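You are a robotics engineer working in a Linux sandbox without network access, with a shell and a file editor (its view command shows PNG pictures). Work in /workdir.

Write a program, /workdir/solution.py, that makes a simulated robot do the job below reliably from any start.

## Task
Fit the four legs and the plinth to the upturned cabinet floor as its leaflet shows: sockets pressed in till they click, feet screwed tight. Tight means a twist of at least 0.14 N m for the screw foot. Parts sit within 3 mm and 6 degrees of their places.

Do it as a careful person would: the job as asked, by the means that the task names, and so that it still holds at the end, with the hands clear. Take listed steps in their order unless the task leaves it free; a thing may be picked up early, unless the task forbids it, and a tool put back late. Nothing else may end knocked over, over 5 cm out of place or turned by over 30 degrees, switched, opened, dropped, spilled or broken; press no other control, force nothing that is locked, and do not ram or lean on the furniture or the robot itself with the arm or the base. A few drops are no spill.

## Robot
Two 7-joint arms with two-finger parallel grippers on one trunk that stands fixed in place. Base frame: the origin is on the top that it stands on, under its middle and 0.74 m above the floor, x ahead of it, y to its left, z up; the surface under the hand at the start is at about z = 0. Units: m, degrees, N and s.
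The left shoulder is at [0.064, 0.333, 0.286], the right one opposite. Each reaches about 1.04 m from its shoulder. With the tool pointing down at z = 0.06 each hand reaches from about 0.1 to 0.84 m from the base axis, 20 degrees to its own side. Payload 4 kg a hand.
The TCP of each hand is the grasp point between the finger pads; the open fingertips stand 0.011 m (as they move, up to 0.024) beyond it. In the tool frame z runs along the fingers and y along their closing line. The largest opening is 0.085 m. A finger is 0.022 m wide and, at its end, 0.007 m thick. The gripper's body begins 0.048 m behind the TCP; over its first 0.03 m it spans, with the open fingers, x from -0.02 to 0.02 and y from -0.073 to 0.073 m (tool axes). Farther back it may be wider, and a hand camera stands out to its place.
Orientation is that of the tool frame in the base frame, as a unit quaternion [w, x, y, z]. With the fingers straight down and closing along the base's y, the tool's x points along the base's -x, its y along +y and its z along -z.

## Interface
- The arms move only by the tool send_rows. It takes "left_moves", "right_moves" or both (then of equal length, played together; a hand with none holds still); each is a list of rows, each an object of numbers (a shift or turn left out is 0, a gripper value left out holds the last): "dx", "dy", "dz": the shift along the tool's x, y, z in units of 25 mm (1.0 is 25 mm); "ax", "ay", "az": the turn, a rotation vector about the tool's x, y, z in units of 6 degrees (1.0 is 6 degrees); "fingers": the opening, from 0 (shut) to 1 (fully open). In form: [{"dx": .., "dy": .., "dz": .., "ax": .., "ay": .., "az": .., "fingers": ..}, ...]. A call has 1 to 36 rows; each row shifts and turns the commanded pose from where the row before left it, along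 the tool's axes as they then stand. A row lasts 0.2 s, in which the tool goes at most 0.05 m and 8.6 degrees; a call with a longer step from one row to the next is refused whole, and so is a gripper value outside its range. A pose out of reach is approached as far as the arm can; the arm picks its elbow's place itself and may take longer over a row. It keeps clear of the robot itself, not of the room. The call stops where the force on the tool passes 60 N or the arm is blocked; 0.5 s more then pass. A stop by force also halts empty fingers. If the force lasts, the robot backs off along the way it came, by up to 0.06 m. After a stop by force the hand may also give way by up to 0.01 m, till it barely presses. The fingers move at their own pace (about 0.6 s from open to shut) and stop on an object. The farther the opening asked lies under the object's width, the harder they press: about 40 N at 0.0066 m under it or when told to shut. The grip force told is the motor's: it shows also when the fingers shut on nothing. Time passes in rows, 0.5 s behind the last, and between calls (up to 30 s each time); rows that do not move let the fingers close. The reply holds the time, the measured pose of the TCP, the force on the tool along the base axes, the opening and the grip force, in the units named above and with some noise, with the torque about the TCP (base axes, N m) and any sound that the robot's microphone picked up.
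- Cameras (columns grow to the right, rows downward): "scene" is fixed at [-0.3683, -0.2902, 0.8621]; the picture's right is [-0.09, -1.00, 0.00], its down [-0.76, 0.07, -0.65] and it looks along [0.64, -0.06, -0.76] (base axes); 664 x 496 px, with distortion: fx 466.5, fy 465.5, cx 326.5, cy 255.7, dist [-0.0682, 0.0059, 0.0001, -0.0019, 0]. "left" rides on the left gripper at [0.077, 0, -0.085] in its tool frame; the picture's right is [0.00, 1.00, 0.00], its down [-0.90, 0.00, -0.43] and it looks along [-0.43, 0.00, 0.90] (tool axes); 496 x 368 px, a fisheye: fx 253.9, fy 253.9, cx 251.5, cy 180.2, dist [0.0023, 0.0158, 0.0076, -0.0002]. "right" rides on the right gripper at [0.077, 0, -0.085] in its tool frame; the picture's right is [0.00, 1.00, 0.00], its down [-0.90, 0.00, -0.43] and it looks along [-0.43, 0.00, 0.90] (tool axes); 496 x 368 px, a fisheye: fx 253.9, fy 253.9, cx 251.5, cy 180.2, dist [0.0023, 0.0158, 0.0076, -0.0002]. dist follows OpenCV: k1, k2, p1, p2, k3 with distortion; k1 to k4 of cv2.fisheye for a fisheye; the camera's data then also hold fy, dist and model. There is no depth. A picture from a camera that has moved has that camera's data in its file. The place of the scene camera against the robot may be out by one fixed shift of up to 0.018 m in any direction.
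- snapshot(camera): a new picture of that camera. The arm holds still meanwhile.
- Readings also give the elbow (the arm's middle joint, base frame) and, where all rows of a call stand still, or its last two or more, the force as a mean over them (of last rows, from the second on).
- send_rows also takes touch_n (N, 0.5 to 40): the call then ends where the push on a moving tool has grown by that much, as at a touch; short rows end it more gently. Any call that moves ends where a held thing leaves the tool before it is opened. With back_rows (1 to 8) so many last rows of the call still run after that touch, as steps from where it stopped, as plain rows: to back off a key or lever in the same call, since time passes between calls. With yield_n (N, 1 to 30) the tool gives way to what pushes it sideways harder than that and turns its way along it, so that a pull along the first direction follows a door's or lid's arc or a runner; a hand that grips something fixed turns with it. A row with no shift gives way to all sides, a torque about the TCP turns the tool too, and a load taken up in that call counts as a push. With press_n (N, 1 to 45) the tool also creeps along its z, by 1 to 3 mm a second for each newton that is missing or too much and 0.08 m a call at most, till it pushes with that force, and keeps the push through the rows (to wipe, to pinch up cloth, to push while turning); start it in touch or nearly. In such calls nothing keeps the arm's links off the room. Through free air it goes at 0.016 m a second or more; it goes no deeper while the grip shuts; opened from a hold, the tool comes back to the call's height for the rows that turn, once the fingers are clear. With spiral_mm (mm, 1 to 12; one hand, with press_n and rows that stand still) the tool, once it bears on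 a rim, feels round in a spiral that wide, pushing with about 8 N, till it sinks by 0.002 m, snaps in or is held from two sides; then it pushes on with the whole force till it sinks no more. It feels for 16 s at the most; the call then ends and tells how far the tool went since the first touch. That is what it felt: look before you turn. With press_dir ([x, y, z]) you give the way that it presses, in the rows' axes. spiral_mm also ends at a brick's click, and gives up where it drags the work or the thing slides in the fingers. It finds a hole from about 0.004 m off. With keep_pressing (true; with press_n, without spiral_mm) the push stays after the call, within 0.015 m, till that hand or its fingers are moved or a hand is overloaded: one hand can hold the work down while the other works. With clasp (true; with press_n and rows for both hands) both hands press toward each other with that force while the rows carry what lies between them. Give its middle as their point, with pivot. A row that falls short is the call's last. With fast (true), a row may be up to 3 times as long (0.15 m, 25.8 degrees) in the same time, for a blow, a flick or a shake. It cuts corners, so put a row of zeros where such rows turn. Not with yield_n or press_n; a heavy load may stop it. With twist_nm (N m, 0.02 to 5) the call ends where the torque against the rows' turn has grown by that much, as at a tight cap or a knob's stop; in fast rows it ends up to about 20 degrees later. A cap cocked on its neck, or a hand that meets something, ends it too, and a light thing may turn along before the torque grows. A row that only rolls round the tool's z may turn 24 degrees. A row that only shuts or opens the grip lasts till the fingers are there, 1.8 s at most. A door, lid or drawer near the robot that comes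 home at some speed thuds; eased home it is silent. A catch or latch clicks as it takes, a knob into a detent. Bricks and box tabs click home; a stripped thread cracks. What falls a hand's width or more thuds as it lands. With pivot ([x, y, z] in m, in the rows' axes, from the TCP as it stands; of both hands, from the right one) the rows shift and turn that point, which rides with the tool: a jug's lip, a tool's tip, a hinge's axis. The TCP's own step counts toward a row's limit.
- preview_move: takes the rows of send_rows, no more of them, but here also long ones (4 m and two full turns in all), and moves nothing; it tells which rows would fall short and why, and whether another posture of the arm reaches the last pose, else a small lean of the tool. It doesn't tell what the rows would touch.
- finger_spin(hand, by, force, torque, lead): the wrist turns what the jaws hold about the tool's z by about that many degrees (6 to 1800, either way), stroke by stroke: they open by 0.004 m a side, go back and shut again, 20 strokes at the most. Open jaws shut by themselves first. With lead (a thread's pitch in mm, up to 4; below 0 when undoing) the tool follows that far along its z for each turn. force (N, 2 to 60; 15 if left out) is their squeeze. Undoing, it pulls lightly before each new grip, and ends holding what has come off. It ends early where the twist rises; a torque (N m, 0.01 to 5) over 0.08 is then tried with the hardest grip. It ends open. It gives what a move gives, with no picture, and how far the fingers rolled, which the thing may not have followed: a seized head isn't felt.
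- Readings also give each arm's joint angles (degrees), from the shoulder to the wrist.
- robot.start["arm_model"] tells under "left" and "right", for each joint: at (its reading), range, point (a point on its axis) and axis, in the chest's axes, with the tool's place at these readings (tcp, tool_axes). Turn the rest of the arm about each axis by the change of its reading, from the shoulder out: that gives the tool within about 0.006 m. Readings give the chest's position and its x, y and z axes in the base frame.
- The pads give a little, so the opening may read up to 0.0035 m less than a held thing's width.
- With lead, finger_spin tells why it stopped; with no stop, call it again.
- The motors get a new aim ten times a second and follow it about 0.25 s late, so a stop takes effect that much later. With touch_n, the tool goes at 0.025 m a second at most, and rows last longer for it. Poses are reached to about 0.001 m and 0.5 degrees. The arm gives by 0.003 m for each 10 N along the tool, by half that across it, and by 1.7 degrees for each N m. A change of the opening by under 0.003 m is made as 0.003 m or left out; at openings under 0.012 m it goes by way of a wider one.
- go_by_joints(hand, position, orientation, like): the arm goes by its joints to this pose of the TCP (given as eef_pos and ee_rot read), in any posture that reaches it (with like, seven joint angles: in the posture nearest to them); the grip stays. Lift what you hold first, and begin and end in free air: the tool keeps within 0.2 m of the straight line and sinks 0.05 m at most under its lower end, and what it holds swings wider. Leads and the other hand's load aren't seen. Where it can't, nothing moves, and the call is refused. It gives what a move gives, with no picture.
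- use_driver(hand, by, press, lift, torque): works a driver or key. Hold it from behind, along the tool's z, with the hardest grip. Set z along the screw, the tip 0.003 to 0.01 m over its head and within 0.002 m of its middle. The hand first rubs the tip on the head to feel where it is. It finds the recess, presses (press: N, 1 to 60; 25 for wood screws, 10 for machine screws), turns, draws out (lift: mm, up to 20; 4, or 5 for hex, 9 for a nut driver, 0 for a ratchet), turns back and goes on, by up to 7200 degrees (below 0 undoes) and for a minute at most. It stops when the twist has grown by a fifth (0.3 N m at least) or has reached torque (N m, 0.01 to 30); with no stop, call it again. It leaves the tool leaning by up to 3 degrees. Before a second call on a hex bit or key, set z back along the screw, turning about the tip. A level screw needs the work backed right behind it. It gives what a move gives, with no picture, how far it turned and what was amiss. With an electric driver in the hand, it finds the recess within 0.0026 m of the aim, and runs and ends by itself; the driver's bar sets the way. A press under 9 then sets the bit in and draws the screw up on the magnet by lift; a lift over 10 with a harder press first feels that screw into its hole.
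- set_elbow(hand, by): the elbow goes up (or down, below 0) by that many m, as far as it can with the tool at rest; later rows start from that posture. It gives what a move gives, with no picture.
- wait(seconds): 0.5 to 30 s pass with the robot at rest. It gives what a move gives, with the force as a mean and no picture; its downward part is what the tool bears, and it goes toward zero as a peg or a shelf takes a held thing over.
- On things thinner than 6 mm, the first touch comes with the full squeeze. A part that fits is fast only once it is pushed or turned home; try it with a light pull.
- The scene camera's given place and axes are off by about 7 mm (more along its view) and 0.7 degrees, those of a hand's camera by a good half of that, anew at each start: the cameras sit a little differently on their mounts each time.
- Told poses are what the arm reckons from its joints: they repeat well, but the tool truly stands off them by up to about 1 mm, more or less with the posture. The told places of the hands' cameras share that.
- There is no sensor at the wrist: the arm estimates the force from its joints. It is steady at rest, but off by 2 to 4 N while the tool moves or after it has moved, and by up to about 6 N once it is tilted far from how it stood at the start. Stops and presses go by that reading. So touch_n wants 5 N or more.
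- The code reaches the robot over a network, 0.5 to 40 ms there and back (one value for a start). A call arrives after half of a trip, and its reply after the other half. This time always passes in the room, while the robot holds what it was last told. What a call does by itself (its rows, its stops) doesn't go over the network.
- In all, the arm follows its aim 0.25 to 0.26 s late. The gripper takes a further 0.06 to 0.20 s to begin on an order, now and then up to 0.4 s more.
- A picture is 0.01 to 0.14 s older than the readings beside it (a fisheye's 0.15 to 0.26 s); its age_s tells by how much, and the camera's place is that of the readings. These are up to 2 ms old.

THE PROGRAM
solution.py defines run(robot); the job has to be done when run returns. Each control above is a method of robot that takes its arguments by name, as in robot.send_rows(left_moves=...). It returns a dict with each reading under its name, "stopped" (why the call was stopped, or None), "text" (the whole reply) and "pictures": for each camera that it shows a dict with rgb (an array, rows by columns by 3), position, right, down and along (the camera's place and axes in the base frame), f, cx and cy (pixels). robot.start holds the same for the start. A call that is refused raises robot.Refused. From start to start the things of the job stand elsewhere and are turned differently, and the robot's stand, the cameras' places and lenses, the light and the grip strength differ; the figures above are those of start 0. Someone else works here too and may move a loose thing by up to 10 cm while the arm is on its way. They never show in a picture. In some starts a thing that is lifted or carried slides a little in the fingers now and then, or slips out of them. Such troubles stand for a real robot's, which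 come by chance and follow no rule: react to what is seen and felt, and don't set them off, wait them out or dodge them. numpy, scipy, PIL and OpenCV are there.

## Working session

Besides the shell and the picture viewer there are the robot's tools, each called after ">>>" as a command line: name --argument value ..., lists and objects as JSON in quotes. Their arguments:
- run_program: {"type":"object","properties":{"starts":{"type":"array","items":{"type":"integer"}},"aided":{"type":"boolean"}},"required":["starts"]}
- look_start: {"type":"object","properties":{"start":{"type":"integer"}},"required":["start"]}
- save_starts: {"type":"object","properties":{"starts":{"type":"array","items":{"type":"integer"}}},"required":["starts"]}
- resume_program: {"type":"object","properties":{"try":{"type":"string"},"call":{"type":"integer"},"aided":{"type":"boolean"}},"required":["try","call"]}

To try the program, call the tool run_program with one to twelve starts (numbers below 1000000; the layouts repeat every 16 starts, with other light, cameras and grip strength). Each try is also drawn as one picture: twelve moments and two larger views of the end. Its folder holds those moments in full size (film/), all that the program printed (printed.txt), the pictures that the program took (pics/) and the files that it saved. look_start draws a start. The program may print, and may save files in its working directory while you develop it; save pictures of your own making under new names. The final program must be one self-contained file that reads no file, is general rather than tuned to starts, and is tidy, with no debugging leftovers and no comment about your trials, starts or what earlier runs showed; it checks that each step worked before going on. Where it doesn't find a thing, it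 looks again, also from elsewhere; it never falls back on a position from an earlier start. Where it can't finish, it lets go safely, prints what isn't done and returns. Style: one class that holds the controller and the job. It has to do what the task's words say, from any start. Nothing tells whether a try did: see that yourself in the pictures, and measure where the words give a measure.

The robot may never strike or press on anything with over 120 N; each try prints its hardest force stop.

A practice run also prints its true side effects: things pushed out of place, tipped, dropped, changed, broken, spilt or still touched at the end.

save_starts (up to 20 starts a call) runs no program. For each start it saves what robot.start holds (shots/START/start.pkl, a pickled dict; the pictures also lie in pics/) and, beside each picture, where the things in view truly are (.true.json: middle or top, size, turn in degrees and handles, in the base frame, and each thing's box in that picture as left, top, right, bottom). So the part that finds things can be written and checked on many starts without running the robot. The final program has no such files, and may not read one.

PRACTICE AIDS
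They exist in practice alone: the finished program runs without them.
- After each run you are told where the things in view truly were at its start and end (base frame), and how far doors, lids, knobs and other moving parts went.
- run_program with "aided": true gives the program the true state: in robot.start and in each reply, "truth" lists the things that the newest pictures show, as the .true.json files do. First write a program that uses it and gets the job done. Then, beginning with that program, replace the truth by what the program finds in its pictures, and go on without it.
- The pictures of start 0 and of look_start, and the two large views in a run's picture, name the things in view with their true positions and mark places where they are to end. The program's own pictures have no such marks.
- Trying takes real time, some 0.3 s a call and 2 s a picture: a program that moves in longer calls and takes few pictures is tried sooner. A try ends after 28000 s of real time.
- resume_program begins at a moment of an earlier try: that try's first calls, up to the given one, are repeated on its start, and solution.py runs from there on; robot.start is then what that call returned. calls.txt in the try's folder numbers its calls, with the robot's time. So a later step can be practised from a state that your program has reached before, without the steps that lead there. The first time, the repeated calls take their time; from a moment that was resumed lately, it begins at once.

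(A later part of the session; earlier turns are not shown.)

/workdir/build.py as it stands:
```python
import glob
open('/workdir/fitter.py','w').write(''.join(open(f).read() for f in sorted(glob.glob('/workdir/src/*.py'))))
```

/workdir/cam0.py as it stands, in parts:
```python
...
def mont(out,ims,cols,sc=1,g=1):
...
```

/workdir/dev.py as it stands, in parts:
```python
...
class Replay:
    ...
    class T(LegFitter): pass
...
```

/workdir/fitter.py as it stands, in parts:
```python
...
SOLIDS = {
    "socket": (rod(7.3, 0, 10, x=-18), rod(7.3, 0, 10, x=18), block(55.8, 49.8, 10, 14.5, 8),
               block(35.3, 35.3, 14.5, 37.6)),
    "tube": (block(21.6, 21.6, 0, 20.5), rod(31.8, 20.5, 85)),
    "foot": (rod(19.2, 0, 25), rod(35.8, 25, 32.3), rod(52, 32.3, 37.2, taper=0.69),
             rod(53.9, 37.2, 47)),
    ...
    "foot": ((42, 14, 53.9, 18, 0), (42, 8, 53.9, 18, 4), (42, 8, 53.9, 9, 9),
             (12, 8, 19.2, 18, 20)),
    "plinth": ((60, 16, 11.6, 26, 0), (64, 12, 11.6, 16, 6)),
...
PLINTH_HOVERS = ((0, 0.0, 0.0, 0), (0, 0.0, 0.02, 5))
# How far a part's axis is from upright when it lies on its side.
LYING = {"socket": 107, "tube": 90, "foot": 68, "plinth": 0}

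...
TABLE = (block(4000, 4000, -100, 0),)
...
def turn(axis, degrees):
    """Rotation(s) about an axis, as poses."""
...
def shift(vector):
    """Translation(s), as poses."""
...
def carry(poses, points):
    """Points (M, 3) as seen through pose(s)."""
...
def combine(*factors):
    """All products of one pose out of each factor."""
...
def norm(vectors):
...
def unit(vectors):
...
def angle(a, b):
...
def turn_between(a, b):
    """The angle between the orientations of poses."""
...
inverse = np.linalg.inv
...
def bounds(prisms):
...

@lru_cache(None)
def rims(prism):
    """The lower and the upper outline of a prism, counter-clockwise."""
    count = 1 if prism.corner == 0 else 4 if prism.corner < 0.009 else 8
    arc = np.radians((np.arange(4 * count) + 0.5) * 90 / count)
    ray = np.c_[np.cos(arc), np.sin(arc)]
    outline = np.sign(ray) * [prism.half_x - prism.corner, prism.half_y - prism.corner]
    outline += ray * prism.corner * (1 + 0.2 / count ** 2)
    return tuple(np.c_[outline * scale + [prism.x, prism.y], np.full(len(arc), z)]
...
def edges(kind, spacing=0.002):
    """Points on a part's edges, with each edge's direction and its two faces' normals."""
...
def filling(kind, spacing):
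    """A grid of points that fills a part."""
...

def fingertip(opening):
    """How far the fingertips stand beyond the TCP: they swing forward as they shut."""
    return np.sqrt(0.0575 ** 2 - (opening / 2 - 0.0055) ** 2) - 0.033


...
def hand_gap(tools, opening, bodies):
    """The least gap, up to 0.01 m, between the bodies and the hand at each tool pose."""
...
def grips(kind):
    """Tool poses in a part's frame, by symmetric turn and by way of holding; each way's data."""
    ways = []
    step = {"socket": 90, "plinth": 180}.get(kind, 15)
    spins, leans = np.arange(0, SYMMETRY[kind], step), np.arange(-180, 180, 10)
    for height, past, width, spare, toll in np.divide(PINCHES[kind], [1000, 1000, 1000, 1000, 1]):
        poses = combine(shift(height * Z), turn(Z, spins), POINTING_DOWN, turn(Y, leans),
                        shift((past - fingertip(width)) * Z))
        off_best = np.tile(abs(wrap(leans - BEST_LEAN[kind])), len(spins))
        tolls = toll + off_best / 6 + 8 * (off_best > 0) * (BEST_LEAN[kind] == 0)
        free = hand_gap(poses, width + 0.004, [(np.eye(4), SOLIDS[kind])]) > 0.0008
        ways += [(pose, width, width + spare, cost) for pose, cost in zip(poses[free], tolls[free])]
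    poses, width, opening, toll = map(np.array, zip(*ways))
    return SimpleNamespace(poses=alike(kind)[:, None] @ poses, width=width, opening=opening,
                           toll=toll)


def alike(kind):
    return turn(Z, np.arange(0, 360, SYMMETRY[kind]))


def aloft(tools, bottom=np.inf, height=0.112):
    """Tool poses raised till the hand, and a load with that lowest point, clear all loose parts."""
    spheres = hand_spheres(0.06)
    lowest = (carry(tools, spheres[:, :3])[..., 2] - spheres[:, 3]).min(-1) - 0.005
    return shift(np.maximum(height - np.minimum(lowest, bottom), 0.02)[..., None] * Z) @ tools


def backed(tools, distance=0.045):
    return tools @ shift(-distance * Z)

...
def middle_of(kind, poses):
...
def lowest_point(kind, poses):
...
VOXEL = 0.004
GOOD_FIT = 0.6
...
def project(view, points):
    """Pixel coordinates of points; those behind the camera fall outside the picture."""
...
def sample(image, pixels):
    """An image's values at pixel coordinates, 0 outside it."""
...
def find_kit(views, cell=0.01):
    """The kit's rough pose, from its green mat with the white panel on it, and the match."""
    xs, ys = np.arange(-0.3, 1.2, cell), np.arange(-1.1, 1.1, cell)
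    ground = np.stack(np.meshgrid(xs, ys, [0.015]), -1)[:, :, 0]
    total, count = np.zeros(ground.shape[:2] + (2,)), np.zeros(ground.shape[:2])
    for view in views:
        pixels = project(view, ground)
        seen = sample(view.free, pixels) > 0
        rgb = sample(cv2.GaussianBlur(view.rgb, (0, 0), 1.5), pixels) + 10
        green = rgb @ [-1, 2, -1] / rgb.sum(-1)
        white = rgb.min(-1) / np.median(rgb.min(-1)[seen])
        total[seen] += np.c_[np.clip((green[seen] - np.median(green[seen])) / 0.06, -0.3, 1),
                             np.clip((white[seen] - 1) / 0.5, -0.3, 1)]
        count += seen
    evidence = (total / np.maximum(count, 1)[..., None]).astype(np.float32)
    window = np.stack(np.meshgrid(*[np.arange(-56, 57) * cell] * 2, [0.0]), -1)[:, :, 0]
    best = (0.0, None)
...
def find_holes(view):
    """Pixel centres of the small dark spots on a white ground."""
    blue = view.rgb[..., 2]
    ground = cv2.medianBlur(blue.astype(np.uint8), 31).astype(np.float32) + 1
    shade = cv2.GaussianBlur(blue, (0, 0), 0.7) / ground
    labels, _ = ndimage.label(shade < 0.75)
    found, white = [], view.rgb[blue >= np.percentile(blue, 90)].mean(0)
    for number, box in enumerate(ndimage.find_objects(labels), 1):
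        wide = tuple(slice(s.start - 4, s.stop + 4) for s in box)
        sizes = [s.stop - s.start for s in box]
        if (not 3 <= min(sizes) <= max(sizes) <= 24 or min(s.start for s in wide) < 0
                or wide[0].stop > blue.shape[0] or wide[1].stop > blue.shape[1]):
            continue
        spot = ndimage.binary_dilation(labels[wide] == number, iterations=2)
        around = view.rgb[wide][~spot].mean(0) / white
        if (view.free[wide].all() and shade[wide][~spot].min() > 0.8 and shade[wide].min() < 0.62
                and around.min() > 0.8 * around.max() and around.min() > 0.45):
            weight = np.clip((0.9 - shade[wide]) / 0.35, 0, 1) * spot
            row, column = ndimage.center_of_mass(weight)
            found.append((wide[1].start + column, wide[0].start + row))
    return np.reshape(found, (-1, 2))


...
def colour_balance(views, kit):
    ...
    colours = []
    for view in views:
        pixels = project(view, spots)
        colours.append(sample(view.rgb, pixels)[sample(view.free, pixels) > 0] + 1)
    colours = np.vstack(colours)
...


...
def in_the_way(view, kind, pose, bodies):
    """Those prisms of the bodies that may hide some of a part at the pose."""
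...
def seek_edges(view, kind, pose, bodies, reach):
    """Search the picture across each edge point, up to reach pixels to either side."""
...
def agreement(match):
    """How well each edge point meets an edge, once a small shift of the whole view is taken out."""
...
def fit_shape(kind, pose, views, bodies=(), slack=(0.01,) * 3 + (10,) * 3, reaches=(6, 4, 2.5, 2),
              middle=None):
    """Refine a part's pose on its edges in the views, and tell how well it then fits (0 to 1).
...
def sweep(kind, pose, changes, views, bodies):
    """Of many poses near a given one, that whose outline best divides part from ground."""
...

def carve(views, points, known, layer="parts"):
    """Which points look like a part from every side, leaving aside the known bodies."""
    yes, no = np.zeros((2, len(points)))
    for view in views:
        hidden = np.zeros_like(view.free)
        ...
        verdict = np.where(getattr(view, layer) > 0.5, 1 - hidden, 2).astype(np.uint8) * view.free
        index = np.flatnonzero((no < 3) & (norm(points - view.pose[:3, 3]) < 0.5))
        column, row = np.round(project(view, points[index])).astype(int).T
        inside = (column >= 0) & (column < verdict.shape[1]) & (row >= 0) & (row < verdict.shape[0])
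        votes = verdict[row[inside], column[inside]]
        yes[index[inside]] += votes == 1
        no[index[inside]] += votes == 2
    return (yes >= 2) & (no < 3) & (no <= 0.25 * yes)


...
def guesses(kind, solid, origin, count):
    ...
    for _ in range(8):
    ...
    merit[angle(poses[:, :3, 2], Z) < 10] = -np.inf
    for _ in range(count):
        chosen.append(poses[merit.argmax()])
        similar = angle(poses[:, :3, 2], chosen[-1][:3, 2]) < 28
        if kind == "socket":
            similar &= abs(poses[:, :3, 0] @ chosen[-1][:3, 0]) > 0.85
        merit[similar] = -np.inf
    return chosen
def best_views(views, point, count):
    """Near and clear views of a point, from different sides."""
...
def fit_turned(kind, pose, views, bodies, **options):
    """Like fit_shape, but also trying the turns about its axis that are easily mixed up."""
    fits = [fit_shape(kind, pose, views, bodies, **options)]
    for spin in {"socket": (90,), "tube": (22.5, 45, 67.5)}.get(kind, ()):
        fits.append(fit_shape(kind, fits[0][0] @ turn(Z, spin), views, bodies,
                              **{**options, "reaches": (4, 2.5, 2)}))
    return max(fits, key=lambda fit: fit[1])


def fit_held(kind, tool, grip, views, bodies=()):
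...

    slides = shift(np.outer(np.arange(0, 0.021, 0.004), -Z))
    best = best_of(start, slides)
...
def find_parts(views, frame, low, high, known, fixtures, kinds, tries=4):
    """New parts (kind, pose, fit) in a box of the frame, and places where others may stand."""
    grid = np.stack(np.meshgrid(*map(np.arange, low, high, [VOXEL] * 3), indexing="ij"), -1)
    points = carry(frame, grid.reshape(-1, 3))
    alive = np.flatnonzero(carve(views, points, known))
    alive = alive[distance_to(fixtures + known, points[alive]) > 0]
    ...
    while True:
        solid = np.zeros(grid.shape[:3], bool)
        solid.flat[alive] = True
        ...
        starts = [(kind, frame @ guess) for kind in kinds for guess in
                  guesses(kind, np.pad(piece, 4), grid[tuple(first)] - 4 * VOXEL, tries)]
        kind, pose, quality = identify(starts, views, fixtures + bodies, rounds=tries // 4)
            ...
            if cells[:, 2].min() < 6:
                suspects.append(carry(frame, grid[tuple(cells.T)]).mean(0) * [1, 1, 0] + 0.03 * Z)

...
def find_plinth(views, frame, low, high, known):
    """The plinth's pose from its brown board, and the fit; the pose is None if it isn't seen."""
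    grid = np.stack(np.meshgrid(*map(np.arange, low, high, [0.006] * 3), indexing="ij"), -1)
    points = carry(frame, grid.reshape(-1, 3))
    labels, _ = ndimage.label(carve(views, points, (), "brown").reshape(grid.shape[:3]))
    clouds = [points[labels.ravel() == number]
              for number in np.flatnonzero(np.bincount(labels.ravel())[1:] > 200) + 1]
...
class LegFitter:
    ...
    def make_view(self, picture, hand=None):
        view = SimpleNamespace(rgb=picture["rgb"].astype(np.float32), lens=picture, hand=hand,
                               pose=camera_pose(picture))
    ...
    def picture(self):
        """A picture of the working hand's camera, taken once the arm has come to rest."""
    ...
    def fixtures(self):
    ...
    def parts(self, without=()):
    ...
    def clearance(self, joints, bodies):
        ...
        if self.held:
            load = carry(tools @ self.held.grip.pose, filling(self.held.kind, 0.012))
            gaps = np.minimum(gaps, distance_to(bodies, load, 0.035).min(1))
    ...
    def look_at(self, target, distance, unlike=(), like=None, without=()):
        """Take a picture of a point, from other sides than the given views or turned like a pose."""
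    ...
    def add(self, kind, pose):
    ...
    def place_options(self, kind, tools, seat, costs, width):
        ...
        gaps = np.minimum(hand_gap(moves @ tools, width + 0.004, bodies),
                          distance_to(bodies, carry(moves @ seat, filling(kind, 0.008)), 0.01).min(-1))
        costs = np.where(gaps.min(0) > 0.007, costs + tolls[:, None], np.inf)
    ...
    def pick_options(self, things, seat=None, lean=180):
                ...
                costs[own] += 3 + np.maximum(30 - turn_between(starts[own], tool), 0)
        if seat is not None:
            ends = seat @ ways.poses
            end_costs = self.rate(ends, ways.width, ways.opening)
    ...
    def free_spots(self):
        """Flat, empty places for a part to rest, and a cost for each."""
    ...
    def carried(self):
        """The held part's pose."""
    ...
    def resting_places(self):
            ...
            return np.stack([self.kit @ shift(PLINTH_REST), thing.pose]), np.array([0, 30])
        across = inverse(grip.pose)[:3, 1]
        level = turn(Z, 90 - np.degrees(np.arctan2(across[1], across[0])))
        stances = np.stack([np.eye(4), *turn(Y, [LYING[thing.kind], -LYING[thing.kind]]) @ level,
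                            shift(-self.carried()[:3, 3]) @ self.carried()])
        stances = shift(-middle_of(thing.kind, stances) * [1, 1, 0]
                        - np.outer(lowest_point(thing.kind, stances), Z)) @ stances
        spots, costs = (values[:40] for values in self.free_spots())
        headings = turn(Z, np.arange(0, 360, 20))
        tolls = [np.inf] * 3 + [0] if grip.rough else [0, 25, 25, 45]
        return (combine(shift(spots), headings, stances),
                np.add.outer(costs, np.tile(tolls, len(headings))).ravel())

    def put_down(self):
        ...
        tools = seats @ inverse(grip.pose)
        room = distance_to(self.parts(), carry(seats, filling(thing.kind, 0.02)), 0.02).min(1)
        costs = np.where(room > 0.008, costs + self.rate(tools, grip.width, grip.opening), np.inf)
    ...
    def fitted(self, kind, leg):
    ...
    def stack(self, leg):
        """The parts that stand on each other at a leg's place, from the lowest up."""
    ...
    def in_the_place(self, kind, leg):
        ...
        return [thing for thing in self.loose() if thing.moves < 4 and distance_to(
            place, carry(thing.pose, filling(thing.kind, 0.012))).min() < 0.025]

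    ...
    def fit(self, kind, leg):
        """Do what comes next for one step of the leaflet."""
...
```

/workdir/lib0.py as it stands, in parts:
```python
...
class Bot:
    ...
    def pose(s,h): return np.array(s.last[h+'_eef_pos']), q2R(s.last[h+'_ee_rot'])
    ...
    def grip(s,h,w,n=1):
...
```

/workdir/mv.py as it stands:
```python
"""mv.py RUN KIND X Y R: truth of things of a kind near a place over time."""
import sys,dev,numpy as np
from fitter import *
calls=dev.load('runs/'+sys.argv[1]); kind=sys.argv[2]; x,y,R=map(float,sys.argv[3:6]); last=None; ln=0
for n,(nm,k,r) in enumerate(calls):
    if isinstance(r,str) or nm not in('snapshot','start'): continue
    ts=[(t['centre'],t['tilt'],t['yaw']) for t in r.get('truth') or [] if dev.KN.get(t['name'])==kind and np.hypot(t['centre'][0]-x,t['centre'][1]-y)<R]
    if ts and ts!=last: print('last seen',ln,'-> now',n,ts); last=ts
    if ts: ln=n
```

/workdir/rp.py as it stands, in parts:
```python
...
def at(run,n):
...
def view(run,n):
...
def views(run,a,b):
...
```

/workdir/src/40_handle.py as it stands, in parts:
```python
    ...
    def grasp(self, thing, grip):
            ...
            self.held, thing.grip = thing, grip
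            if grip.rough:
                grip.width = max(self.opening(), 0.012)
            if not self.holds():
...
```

View /workdir/v/a.png

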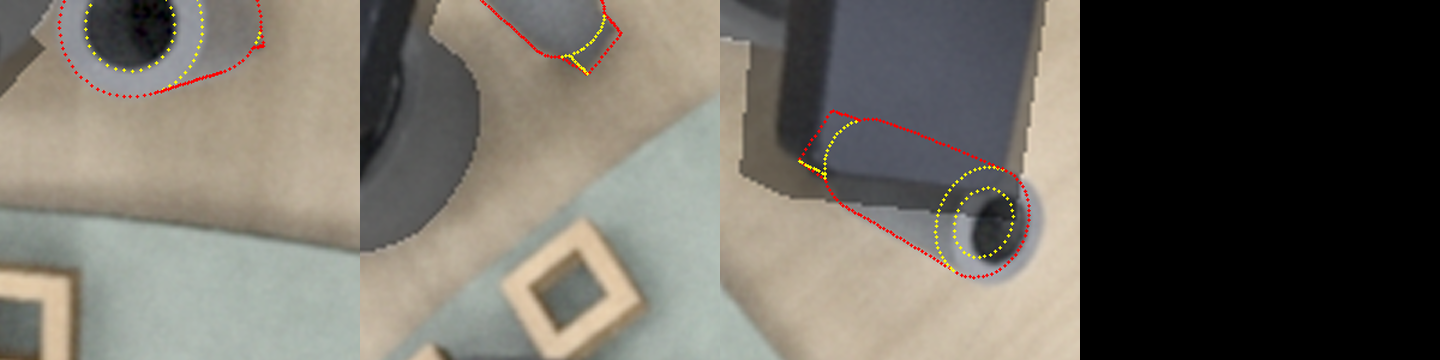

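```bash
cd /workdir; cp -r src src_ctx6_a
python3 - <<'E'
import re
def sub(path,a,b,n=1):
    s=open(path).read(); assert s.count(a)>=1,(path,a); assert n!=1 or s.count(a)==1,(path,a,s.count(a)); open(path,'w').write(s.replace(a,b))
H='src/00_head.py'; V='src/10_vision.py'; P='src/15_parts.py'; R='src/20_robot.py'; S='src/25_search.py'; L='src/30_plan.py'; N='src/40_handle.py'; J='src/50_job.py'
sub(H,'''def fingertip(opening):''','''@lru_cache(None)
def skin(kind):
    """Points all over a part, close enough together to tell what it would touch."""
    points = np.r_[edges(kind)[0], filling(kind, 0.01)]
    return points[np.unique(np.round(points / 0.009), axis=0, return_index=True)[1]]


def fingertip(opening):''')
sub(R,'filling(self.held.kind, 0.012)','skin(self.held.kind)')
sub(L,'carry(moves @ seat, filling(kind, 0.008))','carry(moves @ seat, skin(kind))')
sub(N,'filling(thing.kind, 0.02)','skin(thing.kind)')
sub(J,'filling(thing.kind, 0.012)','skin(thing.kind)')
# stances
sub(H,'''# How far a part's axis is from upright when it lies on its side.
LYING = {"socket": 107, "tube": 90, "foot": 68, "plinth": 0}''','''# How far from upright a part's axis may be when it is laid down, and a toll for each stance.
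STANCES = {"socket": ((0, 0), (107, 25), (-107, 25)), "tube": ((0, 0), (90, 25), (-90, 25)),
           "foot": ((0, 0), (68, 25), (-68, 25), (88, 30), (-88, 30)), "plinth": ((0, 0),)}
AS_IT_IS = 60''')
sub(H,'''             (12, 8, 19.2, 18, 20)),''','''             (12, 8, 19.2, 18, 20), (8, 6, 19.2, 18, 22)),''')
sub(H,'''        free = hand_gap(poses, width + 0.004, [(np.eye(4), SOLIDS[kind])]) > 0.0008
        ways += [(pose, width, width + spare, cost) for pose, cost in zip(poses[free], tolls[free])]
    poses, width, opening, toll = map(np.array, zip(*ways))
    return SimpleNamespace(poses=alike(kind)[:, None] @ poses, width=width, opening=opening,
                           toll=toll)
''','''        free = hand_gap(poses, width + 0.004, [(np.eye(4), SOLIDS[kind])]) > 0.0008
        low = stances(kind, poses) @ poses[:, None]
        clear = (hand_gap(low, width + spare, [(np.eye(4), TABLE)]) > 0.002) & (low[..., 2, 2] < -0.4)
        rests = np.where(clear, np.array(STANCES[kind])[:, 1], AS_IT_IS).min(1)
        ways += [(poses[i], width, width + spare, tolls[i], rests[i]) for i in np.flatnonzero(free)]
    poses, width, opening, toll, rest = map(np.array, zip(*ways))
    return SimpleNamespace(poses=alike(kind)[:, None] @ poses, width=width, opening=opening,
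                           toll=toll, rest=rest)


def stances(kind, tools):
    """The poses in which a part can be laid down, for tool poses given in its frame."""
    level = turn(Z, 90 - np.degrees(np.arctan2(tools[..., 1, 1], tools[..., 0, 1])))
    return grounded(kind, turn(Y, np.array(STANCES[kind])[:, 0]) @ level[..., None, :, :])


def grounded(kind, poses):
    """A part's poses, shifted to rest on the ground with their middle over the origin."""
    return shift(-middle_of(kind, poses) * [1, 1, 0] - lowest_point(kind, poses)[..., None] * Z) @ poses
''')
sub(N,'''        across = inverse(grip.pose)[:3, 1]
        level = turn(Z, 90 - np.degrees(np.arctan2(across[1], across[0])))
        stances = np.stack([np.eye(4), *turn(Y, [LYING[thing.kind], -LYING[thing.kind]]) @ level,
                            shift(-self.carried()[:3, 3]) @ self.carried()])
        stances = shift(-middle_of(thing.kind, stances) * [1, 1, 0]
                        - np.outer(lowest_point(thing.kind, stances), Z)) @ stances
        spots, costs = (values[:40] for values in self.free_spots())
        headings = turn(Z, np.arange(0, 360, 20))
        tolls = [np.inf] * 3 + [0] if grip.rough else [0, 25, 25, 45]
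        return (combine(shift(spots), headings, stances),
                np.add.outer(costs, np.tile(tolls, len(headings))).ravel())
''','''        poses, tolls = [grounded(thing.kind, thing.pose)], [AS_IT_IS]
        if not grip.rough:
            poses += list(stances(thing.kind, inverse(grip.pose)))
            tolls += [toll for _, toll in STANCES[thing.kind]]
        spots, costs = (values[:40] for values in self.free_spots())
        headings = turn(Z, np.arange(0, 360, 20))
        return (combine(shift(spots), headings, poses),
                np.add.outer(costs, np.tile(tolls, len(headings))).ravel())
''')
sub(L,'''        if seat is not None:
            ends''','''        if seat is None:
            costs += ways.rest
        else:
            ends''')
# looks
sub(S,'''        for _ in range(count):
            try:
                views.append(self.look_at(point, distance, unlike=views, without=without))
            except Setback:
                break
        return views''','''        for reach in (distance, distance + 0.06, distance + 0.13):
            with suppress(NoWay):
                while len(views) < count:
                    views.append(self.look_at(point, reach, unlike=views, without=without))
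        return views''')
# fits
sub(P,'''    """Like fit_shape, but also trying the turns about its axis that are easily mixed up."""
    fits = [fit_shape(kind, pose, views, bodies, **options)]
    for spin in {"socket": (90,), "tube": (22.5, 45, 67.5)}.get(kind, ()):
        fits.append(fit_shape(kind, fits[0][0] @ turn(Z, spin), views, bodies,
                              **{**options, "reaches": (4, 2.5, 2)}))
    return max(fits, key=lambda fit: fit[1])
''','''    """Like fit_shape, but also trying the changes about and along its axis that look alike."""
    best = fit_shape(kind, pose, views, bodies, **options)
    spins = turn(Z, {"socket": [90], "tube": [22.5, 45, 67.5]}.get(kind, [0]))
    for changes in (spins, shift([-0.005 * Z, 0.005 * Z])):
        best = max([best] + [fit_shape(kind, guess, views, bodies, **options, reaches=(4, 2.5, 2))
                             for guess in best[0] @ changes], key=lambda fit: fit[1])
    return best
''')
sub(P,'np.arange(0, 0.021, 0.004), -Z)','np.arange(-0.004, 0.021, 0.004), -Z)')
# memory
sub(R,'rgb=picture["rgb"].astype(np.float32)','rgb=picture["rgb"]')
sub(V,'cv2.GaussianBlur(view.rgb, (0, 0), 1.5)','cv2.GaussianBlur(np.float32(view.rgb), (0, 0), 1.5)')
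sub(V,'''    blue = view.rgb[..., 2]
''','''    blue = np.float32(view.rgb[..., 2])
''')
sub(P,'sample(view.free, pixels) > 0] + 1)','sample(view.free, pixels) > 0] + 1.0)')
sub(P,'''    yes, no = np.zeros((2, len(points)))
''','''    yes, no = np.zeros((2, len(points)), np.int16)
''')
sub(P,'''        index = np.flatnonzero((no < 3) & (norm(points - view.pose[:3, 3]) < 0.5))
        column, row = np.round(project(view, points[index])).astype(int).T
        inside = (column >= 0) & (column < verdict.shape[1]) & (row >= 0) & (row < verdict.shape[0])
        votes = verdict[row[inside], column[inside]]
        yes[index[inside]] += votes == 1
        no[index[inside]] += votes == 2
''','''        for index in np.array_split(np.flatnonzero(no < 3), len(points) // 50000 + 1):
            index = index[norm(points[index] - view.pose[:3, 3]) < 0.5]
            pixels = np.round(project(view, points[index])[:, ::-1]).astype(int)
            inside = ((pixels >= 0) & (pixels < verdict.shape)).all(1)
            votes = verdict[tuple(pixels[inside].T)]
            yes[index[inside]] += votes == 1
            no[index[inside]] += votes == 2
''')
sub(P,'''    grid = np.stack(np.meshgrid(*map(np.arange, low, high, [VOXEL] * 3), indexing="ij"), -1)
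    points = carry(frame, grid.reshape(-1, 3))
    alive''','''    size, points = voxels(frame, low, high, VOXEL)
    alive''')
sub(P,'solid = np.zeros(grid.shape[:3], bool)','solid = np.zeros(size, bool)')
sub(P,'grid[tuple(first)] - 4 * VOXEL','low + (first - 4) * VOXEL')
sub(P,'carry(frame, grid[tuple(cells.T)]).mean(0)','carry(frame, low + cells * VOXEL).mean(0)')
sub(P,'''    grid = np.stack(np.meshgrid(*map(np.arange, low, high, [0.006] * 3), indexing="ij"), -1)
    points = carry(frame, grid.reshape(-1, 3))
    labels, _ = ndimage.label(carve(views, points, (), "brown").reshape(grid.shape[:3]))
''','''    size, points = voxels(frame, low, high, 0.006)
    labels, _ = ndimage.label(carve(views, points, (), "brown").reshape(size))
''')
sub(P,'''def carve(views''','''def voxels(frame, low, high, pitch):
    """The size and the points of a grid that fills a box in the frame."""
    grid = np.meshgrid(*(np.arange(a, b, pitch, np.float32) for a, b in zip(low, high)),
                       indexing="ij", copy=False)
    return grid[0].shape, carry(np.float32(frame), np.stack(grid, -1).reshape(-1, 3))


def carve(views''')
E
python3 build.py; python3 t20.py 019_start8 | tail -6; python3 - <<'E'
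from fitter import *
for k in SOLIDS: print(k,len(skin(k)),len(grips(k).rest))
for k in ('foot','socket','tube'):
    w=grips(k); up=grounded(k,turn(Y,180)); T=up@w.poses[0]
    ok=np.array([hand_gap(t[None],o,[(np.eye(4),TABLE)])[0]>.0015 for t,o in zip(T,w.opening)])&(T[:,2,2]<-.1)
    print(k,sorted({(int(round(angle(T[i,:3,2],-Z))),int(w.rest[i]),int(w.width[i]*1000)) for i in np.flatnonzero(ok)}))
E
```

```text
develop 193 -> 197 cur 198
develop 200 -> 204 cur 205
sweep 231 -> 238 cur 217
find_plinth 206 -> 241 cur 209
find_parts 241 -> 262 cur 233
['plinth', 'foot', 'foot', 'foot', 'foot', 'tube', 'tube', 'socket', 'socket', 'tube', 'socket', 'socket', 'tube'] 262 192
socket 114 226
tube 186 897
foot 122 148
plinth 928 30
foot [(0, 60, 19), (10, 60, 19), (20, 60, 19), (30, 30, 19), (30, 60, 19), (40, 30, 19), (50, 25, 19), (50, 30, 19), (60, 30, 19), (70, 25, 19)]
socket [(0, 60, 49), (10, 25, 49), (10, 60, 49), (20, 25, 49), (20, 60, 49), (30, 25, 49), (40, 25, 49), (50, 25, 49), (60, 25, 49)]
tube [(0, 60, 31), (10, 60, 31), (20, 60, 31), (30, 25, 31), (30, 60, 31), (40, 25, 31), (40, 60, 31), (50, 25, 31), (50, 60, 31), (60, 25, 31), (60, 60, 31), (70, 25, 31)]
```

```bash
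cd /workdir; sed -i 's/        if grip.rough:\n            self.unclear.append(middle_of/XX/' src/40_handle.py; python3 - <<'E'
s=open('src/40_handle.py').read()
a='''        if grip.rough:
            self.unclear.append(middle_of'''
assert a in s
open('src/40_handle.py','w').write(s.replace(a,'''        if grip.rough or angle(self.carried()[:3, 2], Z) > 10:
            self.unclear.append(middle_of'''))
E
python3 build.py; for s in 0 7 9 13; do echo == $s; awk '/fit plinth/{p=1} /fit foot/{p=0} /review/{p=1} p' runs/019_start$s/trace.txt | grep -v set_fingers | cut -c1-175; done
```

```text
== 0
  580 #372  fit plinth 0 
  585 #374   grasp plinth<[513.9, -249.9, 8.9] tilt0.0 yaw-45.0> grip(lean -0 h68 o38) right
  586 #376    confirm ->  q[0.68] err[ 1.1  0.  -0.5] tilt 0.2/0 yaw 0.0
  592 #379    advance 10 -> 0.001 F[-0.7, -1.5, -0.5] M[0.06, -0.07, 0.05] w37.6 z78.6 
  595 #382  fit plinth 0 
  631 #404    offset_of [ 1.2  0.9 -1.2] [0.7]
  631 #404    offset_of [-0.   1.7 -1.1] [0.72]
  631 #404   watch [0.73 0.7  0.72] moved [ 1.1 -1.3  0.5] rot [0.4 0.2 0.2] err[-0.9 -0.1  1.1] tilt 24.2/24 yaw -0.2
  679 #431    offset_of [ 1.2  1.3 -0.6] [0.73]
  679 #431    offset_of [1.4 2.1 1.9] [0.62]
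  679 #431   watch [0.73 0.73 0.62] moved [0.2 0.2 1.3] rot [-0.4 -0.5 -0.2] err[-1.1 -0.7 -0.7] tilt 0.3/1 yaw 0.1
  685 #432   advance -> 0.001068 F[-0.2, -1.8, -0.8] M[0.13, 0.0, 0.18] w11.9 z139.0 
  686 #433   advance -> 0.001054 F[0.1, -1.1, -1.4] M[0.03, 0.11, 0.16] w11.9 z124.1 
  688 #434   advance -> 0.0007328 F[-0.8, 0.4, 1.3] M[-0.53, -0.34, 0.25] w11.9 z96.7 
  692 #439   sits -> True q[0.54] err[ 0.8  0.5 -0.5] tilt 0.2/0 yaw -0.0 off[1.4 1.1 0.4]
 1368 #605  review 
 1391 #624   sits -> True q[0.62] err[ 0.8 -0.  -0.9] tilt 0.2/0 yaw 0.1 off[1.4 0.6 0.1]
 1391 #624   sits -> True q[0.75] err[-0.2 -0.9 -0.6] tilt 0.6/0 yaw 0.1 off[ 0.9  0.3 -0.4]
 1391 #624   sits -> True q[0.77] err[-0.1 -0.1 -0.8] tilt 0.5/0 yaw 0.1 off[ 1.1  0.1 -0.5]
 1391 #624   sits -> True q[0.84] err[ 0.1 -0.8 -0.5] tilt 0.4/0 yaw 0.1 off[ 1.   0.1 -0.2]
 1391 #624   sits -> True q[0.83] err[ 0.5 -0.5 -0.2] tilt 0.4/0 yaw -0.4 off[1.3 0.4 0. ]
 1391 #624  withdraw 
 1394 #625  END wall 4205 cpu 84
== 7
  469 #309  fit plinth 0 
  472 #311   grasp plinth<[513.4, -249.3, 8.9] tilt0.1 yaw-44.6> grip(lean -0 h68 o38) right
  473 #313    confirm ->  q[0.77] err[ 0.4  0.9 -1.1] tilt 0.2/0 yaw 0.3
  478 #316    advance 10 -> 0.0003837 F[-2.1, 0.8, -0.5] M[-0.21, -0.14, 0.1] w37.7 z77.4 
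  482 #319  fit plinth 0 
  503 #330    offset_of [ 0.6 -0.1 -0.9] [0.47]
  503 #330    offset_of [ 0.8 -0.1 -1.2] [0.59]
  503 #330   watch [0.63 0.47 0.59] moved [-0.8  0.7 -0.6] rot [0.  0.1 0.1] err[-0.4  0.1  0.8] tilt 23.7/24 yaw 0.4
  539 #354    offset_of [ 0.1 -1.  -1.3] [0.67]
  539 #354    offset_of [ 0.8  0.4 -0.5] [0.67]
  539 #354   watch [0.73 0.67 0.67] moved [ 0.1 -0.3 -0.2] rot [-0.3  0.3 -0.2] err[-0.2  0.   0.3] tilt 0.4/0 yaw -0.2
  542 #355   advance -> 0.0008599 F[-2.7, -0.6, -2.5] M[0.12, -0.35, 0.28] w11.9 z138.6 
  543 #356   advance -> 0.0002072 F[-2.4, 1.5, -0.2] M[-0.08, -0.16, 0.04] w11.9 z120.8 
  545 #357   advance -> 0.002043 F[-2.3, 0.1, 3.0] M[-0.19, -0.35, 0.26] w11.9 z95.4 
  549 #362   sits -> True q[0.62] err[-0.6 -0.  -0.4] tilt 0.9/0 yaw 0.3 off[-0.1 -0.2  0.4]
 1237 #526  review 
 1261 #545   sits -> True q[0.61] err[ 0.4 -0.3 -0.4] tilt 0.5/0 yaw 0.3 off[ 1.  -0.5  0.5]
 1261 #545   sits -> True q[0.86] err[-0.8 -0.2 -0.7] tilt 0.7/0 yaw -0.4 off[ 0.9 -0.1 -0.5]
 1261 #545   sits -> True q[0.78] err[ 0.   0.2 -0.1] tilt 0.2/0 yaw 0.1 off[0.7 0.  0.1]
 1261 #545   sits -> True q[0.73] err[ 0.4 -1.3 -0.6] tilt 1.5/0 yaw 0.5 off[ 1.  -0.4 -0.4]
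 1261 #545   sits -> True q[0.85] err[ 0.  -0.  -0.5] tilt 0.4/0 yaw 0.3 off[ 0.8 -0.  -0.3]
 1261 #545  withdraw 
 1264 #546  END wall 3886 cpu 68
== 9
  491 #328  fit plinth 0 
  495 #330   grasp plinth<[514.3, -249.4, 9.0] tilt0.1 yaw-45.1> grip(lean -0 h68 o38) right
  496 #332    confirm ->  q[0.78] err[ 0.6  0.9 -0.6] tilt 0.2/0 yaw -0.1
  501 #335    advance 10 -> 0.0006855 F[-3.1, 0.5, 0.9] M[-0.11, -0.29, 0.14] w37.4 z78.0 
  504 #338  fit plinth 0 
  526 #350    offset_of [-0.8 -2.  -0.6] [0.64]
  526 #350    offset_of [-1.5 -0.8 -1.7] [0.78]
  526 #350   watch [0.66 0.64 0.78] moved [-0.7  1.  -0. ] rot [0.3 0.3 0.2] err[-1.3  1.1  0.3] tilt 23.6/24 yaw 0.1
  569 #374    offset_of [-1.1 -1.   0.4] [0.73]
  569 #374    offset_of [-2.  -0.4  1.1] [0.66]
  569 #374   watch [0.77 0.73 0.66] moved [ 0.6 -1.2  0.2] rot [-0.5 -0.1 -0.2] err[ 0.3  1.2 -0.1] tilt 0.5/0 yaw -0.0
  573 #375   advance -> 0.0008692 F[-2.1, -1.1, -2.8] M[0.22, -0.22, 0.1] w12.1 z138.7 
  574 #376   advance -> 0.001254 F[-2.7, 0.0, -2.3] M[0.08, -0.46, 0.07] w12.1 z121.0 
  576 #377   advance -> 0.001225 F[-1.9, 0.9, 1.6] M[0.01, -0.19, 0.07] w12.1 z95.6 
  580 #382   sits -> True q[0.61] err[ 0.2 -0.2 -0.2] tilt 0.5/0 yaw -0.2 off[-0.4 -0.9  0.6]
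 1261 #548  review 
 1286 #567   sits -> True q[0.86] err[-0.4  0.2  0. ] tilt 0.4/0 yaw -0.1 off[ 0.1 -0.2  0.2]
 1286 #567   sits -> True q[0.74] err[ 0.6 -0.3 -0.2] tilt 0.4/0 yaw 0.1 off[ 0.4 -0.5 -0.1]
 1286 #567   sits -> True q[0.77] err[ 0.5  0.  -0.6] tilt 0.4/0 yaw -0.2 off[ 0.6 -0.1 -0.5]
 1286 #567   sits -> True q[0.87] err[-0.5  0.5 -0.5] tilt 0.7/0 yaw 0.1 off[ 0.2  0.1 -0.4]
 1286 #567   sits -> True q[0.61] err[ 0.7  0.1 -0.6] tilt 0.4/0 yaw -0.0 off[ 0.1 -0.6  0.3]
 1286 #567  withdraw 
 1288 #568  END wall 3994 cpu 82
== 13
  632 #407  fit plinth 0 
  635 #408   grasp plinth<[514.4, -249.7, 9.1] tilt0.0 yaw-44.9> grip(lean -0 h68 o38) right
  636 #410    confirm ->  q[0.76] err[ 0.1 -0.5 -0.2] tilt 0.1/0 yaw -0.1
  641 #413    advance 10 -> 0.001415 F[0.0, -0.1, 0.3] M[-0.17, -0.03, 0.04] w37.6 z78.4 
  645 #416  fit plinth 0 
  676 #435    offset_of [-0.5  1.  -1.2] [0.62]
  676 #435    offset_of [ 1.   0.9 -1.7] [0.61]
  676 #435   watch [0.71 0.62 0.61] moved [-0.8  1.5  0.1] rot [-0.5 -0.3 -0. ] err[-0.1 -0.6  1.1] tilt 24.3/24 yaw -0.2
  709 #459    offset_of [ 0.3  0.6 -1.4] [0.62]
  709 #459    offset_of [-0.4  1.6  0.4] [0.59]
  709 #459   watch [0.76 0.62 0.59] moved [ 0.4 -0.5  0.6] rot [0.1 0.3 0. ] err[ 0.1 -1.1 -0.2] tilt 0.5/1 yaw 0.2
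  713 #460   advance -> 0.0005199 F[1.3, 0.0, -3.2] M[-0.22, 0.26, -0.07] w12.0 z138.3 
  714 #461   advance -> 0.0004584 F[-0.7, -0.2, -0.6] M[-0.03, -0.08, 0.12] w12.0 z122.7 
  716 #462   advance -> 0.001657 F[0.5, -0.2, 1.6] M[-0.3, -0.09, -0.04] w12.0 z96.2 
  720 #467   sits -> True q[0.64] err[ 0.6 -0.3  0.1] tilt 0.7/0 yaw 0.1 off[0.8 0.3 0.9]
 1403 #635  review 
 1423 #654   sits -> True q[0.59] err[ 1.1  0.7 -0.4] tilt 0.2/0 yaw 0.1 off[0.3 1.3 0.4]
 1423 #654   sits -> True q[0.84] err[-0.   0.  -0.8] tilt 1.0/0 yaw -0.1 off[ 0.5  1.  -0.7]
 1423 #654   sits -> True q[0.77] err[ 0.2 -0.2 -0.5] tilt 0.7/0 yaw 0.2 off[-0.   0.9 -0.4]
 1423 #654   sits -> True q[0.82] err[ 0.5 -0.2 -0.2] tilt 1.4/0 yaw 0.1 off[-0.   0.6 -0.1]
 1423 #654   sits -> True q[0.7] err[ 0.4 -0.2 -0.5] tilt 0.5/0 yaw -0.1 off[ 0.2  1.1 -0.4]
 1423 #654  withdraw 
 1426 #655  END wall 4453 cpu 83
```

```bash
cd /workdir; cat ds.py | head -40; cat > t23.py <<'E'
import rp,sys,dev,time
from fitter import *
from cam0 import mont
ims=[]
def show(v,kind,P,B):
    m=seek_edges(v,kind,P,in_the_way(v,kind,P,B),2); a=agreement(m)
    im=cv2.resize(v.rgb,None,fx=2,fy=2,interpolation=cv2.INTER_CUBIC).copy()
    for px,g,o,c in zip(project(v,carry(P,m.points)),a,m.outline,m.contrast):
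        cv2.circle(im,tuple((px*2+.5).round().astype(int)),2 if o else 1,((0,255,0) if c>.4 or not o else (0,200,255)) if g>.5 else (255,0,0),-1)
    print(round(np.average(a,weights=np.where(m.outline,1,.4)),2),np.clip(m.contrast,0,1)[m.outline].mean().round(2))
    return im
run='019_start0'
f,calls=rp.at(run,624); th=f.fitted('plinth',0); B=f.fixtures()+f.parts([th])
vs=rp.views(run,439,439)+rp.views(run,606,624)[::2]
for v in vs:
    P,q=fit_shape('plinth',th.pose,[v],B if v.call>500 else [b for b in B if b[1]!=SOLIDS['foot']],(0.003,)*3+(3,)*3); print(v.call,round(q,2),end=' ')
    ims.append(show(v,'plinth',P,B))
mont('v/a.png',ims,2,.85)
E
python3 t23.py
```

```text
import pickle,glob,numpy as np,cv2
import dev,fitter
from fitter import *
class R:
    Refused=Exception
def dataset(run,state=None):
    calls=dev.load(run); r=R(); r.start=calls[0][2]
    f=LegFitter(r); st=state or pickle.load(open(run+'/state.pkl','rb'))
    f.mounts=st['mounts']; f.kit=st['kit']; f.panel=st['panel']; views=[]; T={}
    for n,(name,k,rep) in enumerate(calls):
        if isinstance(rep,str): continue
        f.readings.update(rep)
        for t in rep.get('truth',[]): T[(t['name'],tuple(t.get('centre',[0])))]=t
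        if name=='snapshot':
            f.hand=k['camera']; v=f.make_view(rep['pictures'][k['camera']],k['camera']); v.call=n; v.truth=rep.get('truth'); views.append(v)
    return f,views,list(T.values())
KN={'leg socket':'socket','leg tube':'tube','screw foot':'foot','plinth board':'plinth'}
def runs(): return sorted(glob.glob('/workdir/runs/00[89]_start*')+glob.glob('/workdir/runs/010_start*'),key=lambda s:int(s.split('start')[1]))
H={'socket':.038,'tube':.085,'foot':.047,'plinth':.075}
def true_pose(t):
    k=KN[t['name']]
    return k,shift(np.array(t['centre'])-Z*H[k]/2)@turn(Z,t['yaw'])
def draw(view,things,g=0.7):
    S=3
    im=cv2.resize((255*(np.clip(view.rgb,0,255)/255)**g*(0.6+0.4*view.free[...,None])).astype(np.uint8),None,fx=S,fy=S,interpolation=cv2.INTER_CUBIC)
    for k,P,*_ in things:
        pts,d,s,o=visible_edges(view,k,P,[])
        if not len(pts): continue
        for p,oo in zip(project(view,carry(P,pts)),o):
            cv2.circle(im,tuple(int(x) for x in np.round((p+.5)*S-.5)),1,(255,0,0) if oo else (255,255,0),-1)
    return im
def crop(view,k,P,r=0.06,size=240,things=None):
    im=draw(view,things or [(k,P)]); c=carry(P,np.mean(bounds(SOLIDS[k]),0)[None])[0]
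    px=(project(view,c[None])[0]*3).astype(int); R=int(r/norm(c-view.pose[:3,3])*254*3)
    im=cv2.copyMakeBorder(im,2000,2000,2000,2000,0)[px[1]+2000-R:px[1]+2000+R,px[0]+2000-R:px[0]+2000+R]
    return cv2.resize(im,(size,size),interpolation=cv2.INTER_AREA)
def compare(k,P,T):
    c=carry(P,np.mean(bounds(SOLIDS[k]),0)[None])[0]
    t=min([t for t in T if t['name'] in KN],key=lambda t:norm(c-t['centre']))
    per={'socket':180,'tube':90,'foot':1,'plinth':360}[k]
439 0.54 0.68 0.42
609 0.66 0.75 0.63
615 0.52 0.68 0.42
621 0.65 0.77 0.55
```

View /workdir/v/a.png

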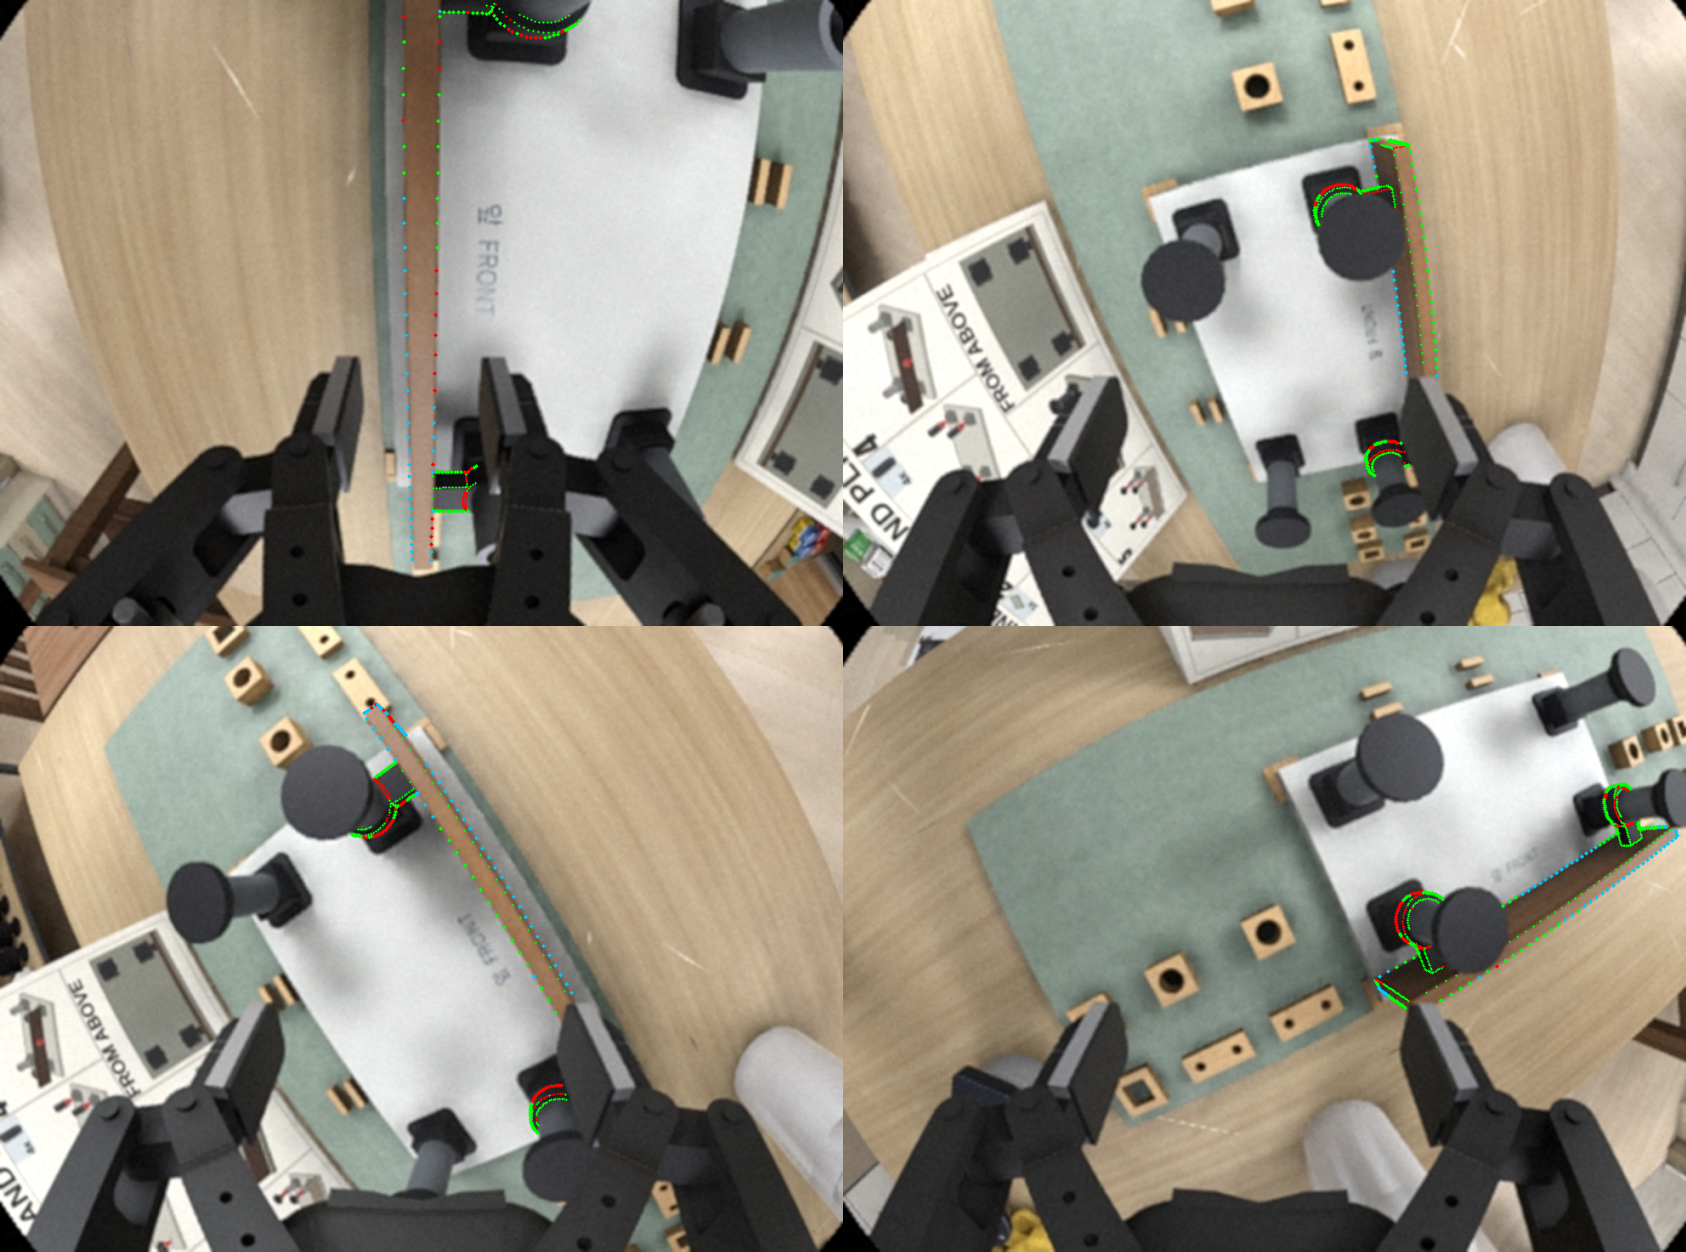

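```bash
cd /workdir; cat > t24.py <<'E'
import os; os.environ['OMP_NUM_THREADS']='1'
import rp,sys,dev,time,glob
import fitter
from fitter import *
def find_plinth2(views, frame, low, high, known):
    size, points = voxels(frame, low, high, 0.006)
    labels, _ = ndimage.label(carve(views, points, (), "brown").reshape(size))
    clouds = [points[labels.ravel() == number]
              for number in np.flatnonzero(np.bincount(labels.ravel())[1:] > 200) + 1]
    clouds.sort(key=lambda cloud: norm(np.sqrt(np.linalg.eigvalsh(np.cov(cloud.T)))
                                       - [0.005, 0.02, 0.1]))
    random, fits = np.random.default_rng(0), [(None, 0.0)]
    board = shift(np.mean(bounds(SOLIDS["plinth"][:1]), 0))
    for cloud in clouds[:3]:
        along = unit(np.linalg.svd(cloud - cloud.mean(0), full_matrices=False)[2][0] * [1, 1, 0])
        line = turn(Z, np.degrees(np.arctan2(along[1], along[0])))
        middle = line[:3, :3] @ np.mean(np.percentile(cloud @ line[:3, :3], [2, 98], axis=0), 0)
        ends = middle + np.outer([-0.15, 0.15], along)
        near = list({id(view): view for end in ends for view in best_views(views, end, 3)}.values())
        for roll in (0, -31, 90, -158):
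            for guess in shift(middle) @ line @ turn(Z, [0, 180]) @ turn(X, roll) @ inverse(board):
                for scale in (1, 1, 0.6, 0.4, 0.2):
                    steps = random.normal(0, scale * np.array([0.02, 0.008, 0.008, 0.12, 0.04, 0.04]), (600, 6))
                    steps[0]=0
                    guess = sweep("plinth", guess, board @ shift(steps[:, :3]) @ turn(steps[:, 3:], np.degrees(1.0)) @ inverse(board), near, known)
                fits.append(fit_shape("plinth", guess, near, known))
            if max(quality for _, quality in fits) > GOOD_FIT and not ALL:
                break
        if max(quality for _, quality in fits) > GOOD_FIT: break
    print('   ',[round(float(q),2) for _,q in fits[1:]],end=' ')
    return max(fits, key=lambda fit: fit[1])
ALL=1
if __name__=='__main__':
  for run in sys.argv[1:]:
    f,calls=rp.at(run,0); n=min(int(s.split('_')[-1][:-4]) for s in glob.glob('runs/'+run+'/state_*.pkl'))
    vs=[v for v in rp.views(run,5,min(n,92)) if v.hand=='right']
    t=time.time(); P,q=find_plinth2(vs,f.kit,np.array([-.86,-.6,.012]),np.array([.86,.248,.115]),f.fixtures())
    th=[t for t in f.things if t.kind=='plinth'][0]
    print(run,round(q,2),((middle_of('plinth',P)-middle_of('plinth',th.pose))*1000).round(1),turn_between(P,th.pose).round(1),round(time.time()-t,1))
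E
(python3 t24.py 019_start{0,1,2,4,7} & python3 t24.py 019_start{9,10,12,13,14,15}; wait)
```

```text
    [0.72, 0.25, 0.72, 0.13, 0.15, 0.21, 0.17, 0.45] 019_start0 0.72 [ 0.1 -0.  -0.1] 0.1 2.6
    [0.73, 0.26, 0.46, 0.17, 0.24, 0.14, 0.26, 0.25] 019_start1 0.73 [ 0.2 -0.  -0.3] 0.1 3.0
    [0.74, 0.28, 0.31, 0.1, 0.19, 0.2, 0.29, 0.43] 019_start2 0.74 [-0.1  0.   0.1] 0.1 2.6
    [0.79, 0.29, 0.24, 0.13, 0.22, 0.17, 0.3, 0.48] 019_start4 0.79 [-0.1  0.1  0. ] 0.1 2.6
    [0.75, 0.27, 0.21, 0.16, 0.14, 0.15, 0.15, 0.31] 019_start7 0.75 [ 0.2 -0.1 -0.1] 0.2 2.9
    [0.71, 0.26, 0.29, 0.26, 0.14, 0.13, 0.27, 0.4] 019_start9 0.71 [ 0.1 -0.  -0. ] 0.1 3.0
    [0.74, 0.2, 0.31, 0.17, 0.16, 0.2, 0.35, 0.58] 019_start10 0.74 [ 0.  -0.  -0.1] 0.1 2.8
    [0.75, 0.26, 0.31, 0.16, 0.16, 0.13, 0.28, 0.57] 019_start12 0.75 [ 0.  -0.  -0.1] 0.0 2.8
    [0.72, 0.26, 0.32, 0.11, 0.16, 0.16, 0.26, 0.29] 019_start13 0.72 [ 0. -0.  0.] 0.1 2.8
    [0.71, 0.27, 0.22, 0.09, 0.19, 0.2, 0.18, 0.23] 019_start14 0.71 [ 0.1 -0.  -0. ] 0.1 2.9
    [0.79, 0.28, 0.79, 0.11, 0.13, 0.14, 0.28, 0.42] 019_start15 0.79 [-0.   0.   0.1] 0.1 2.8
```

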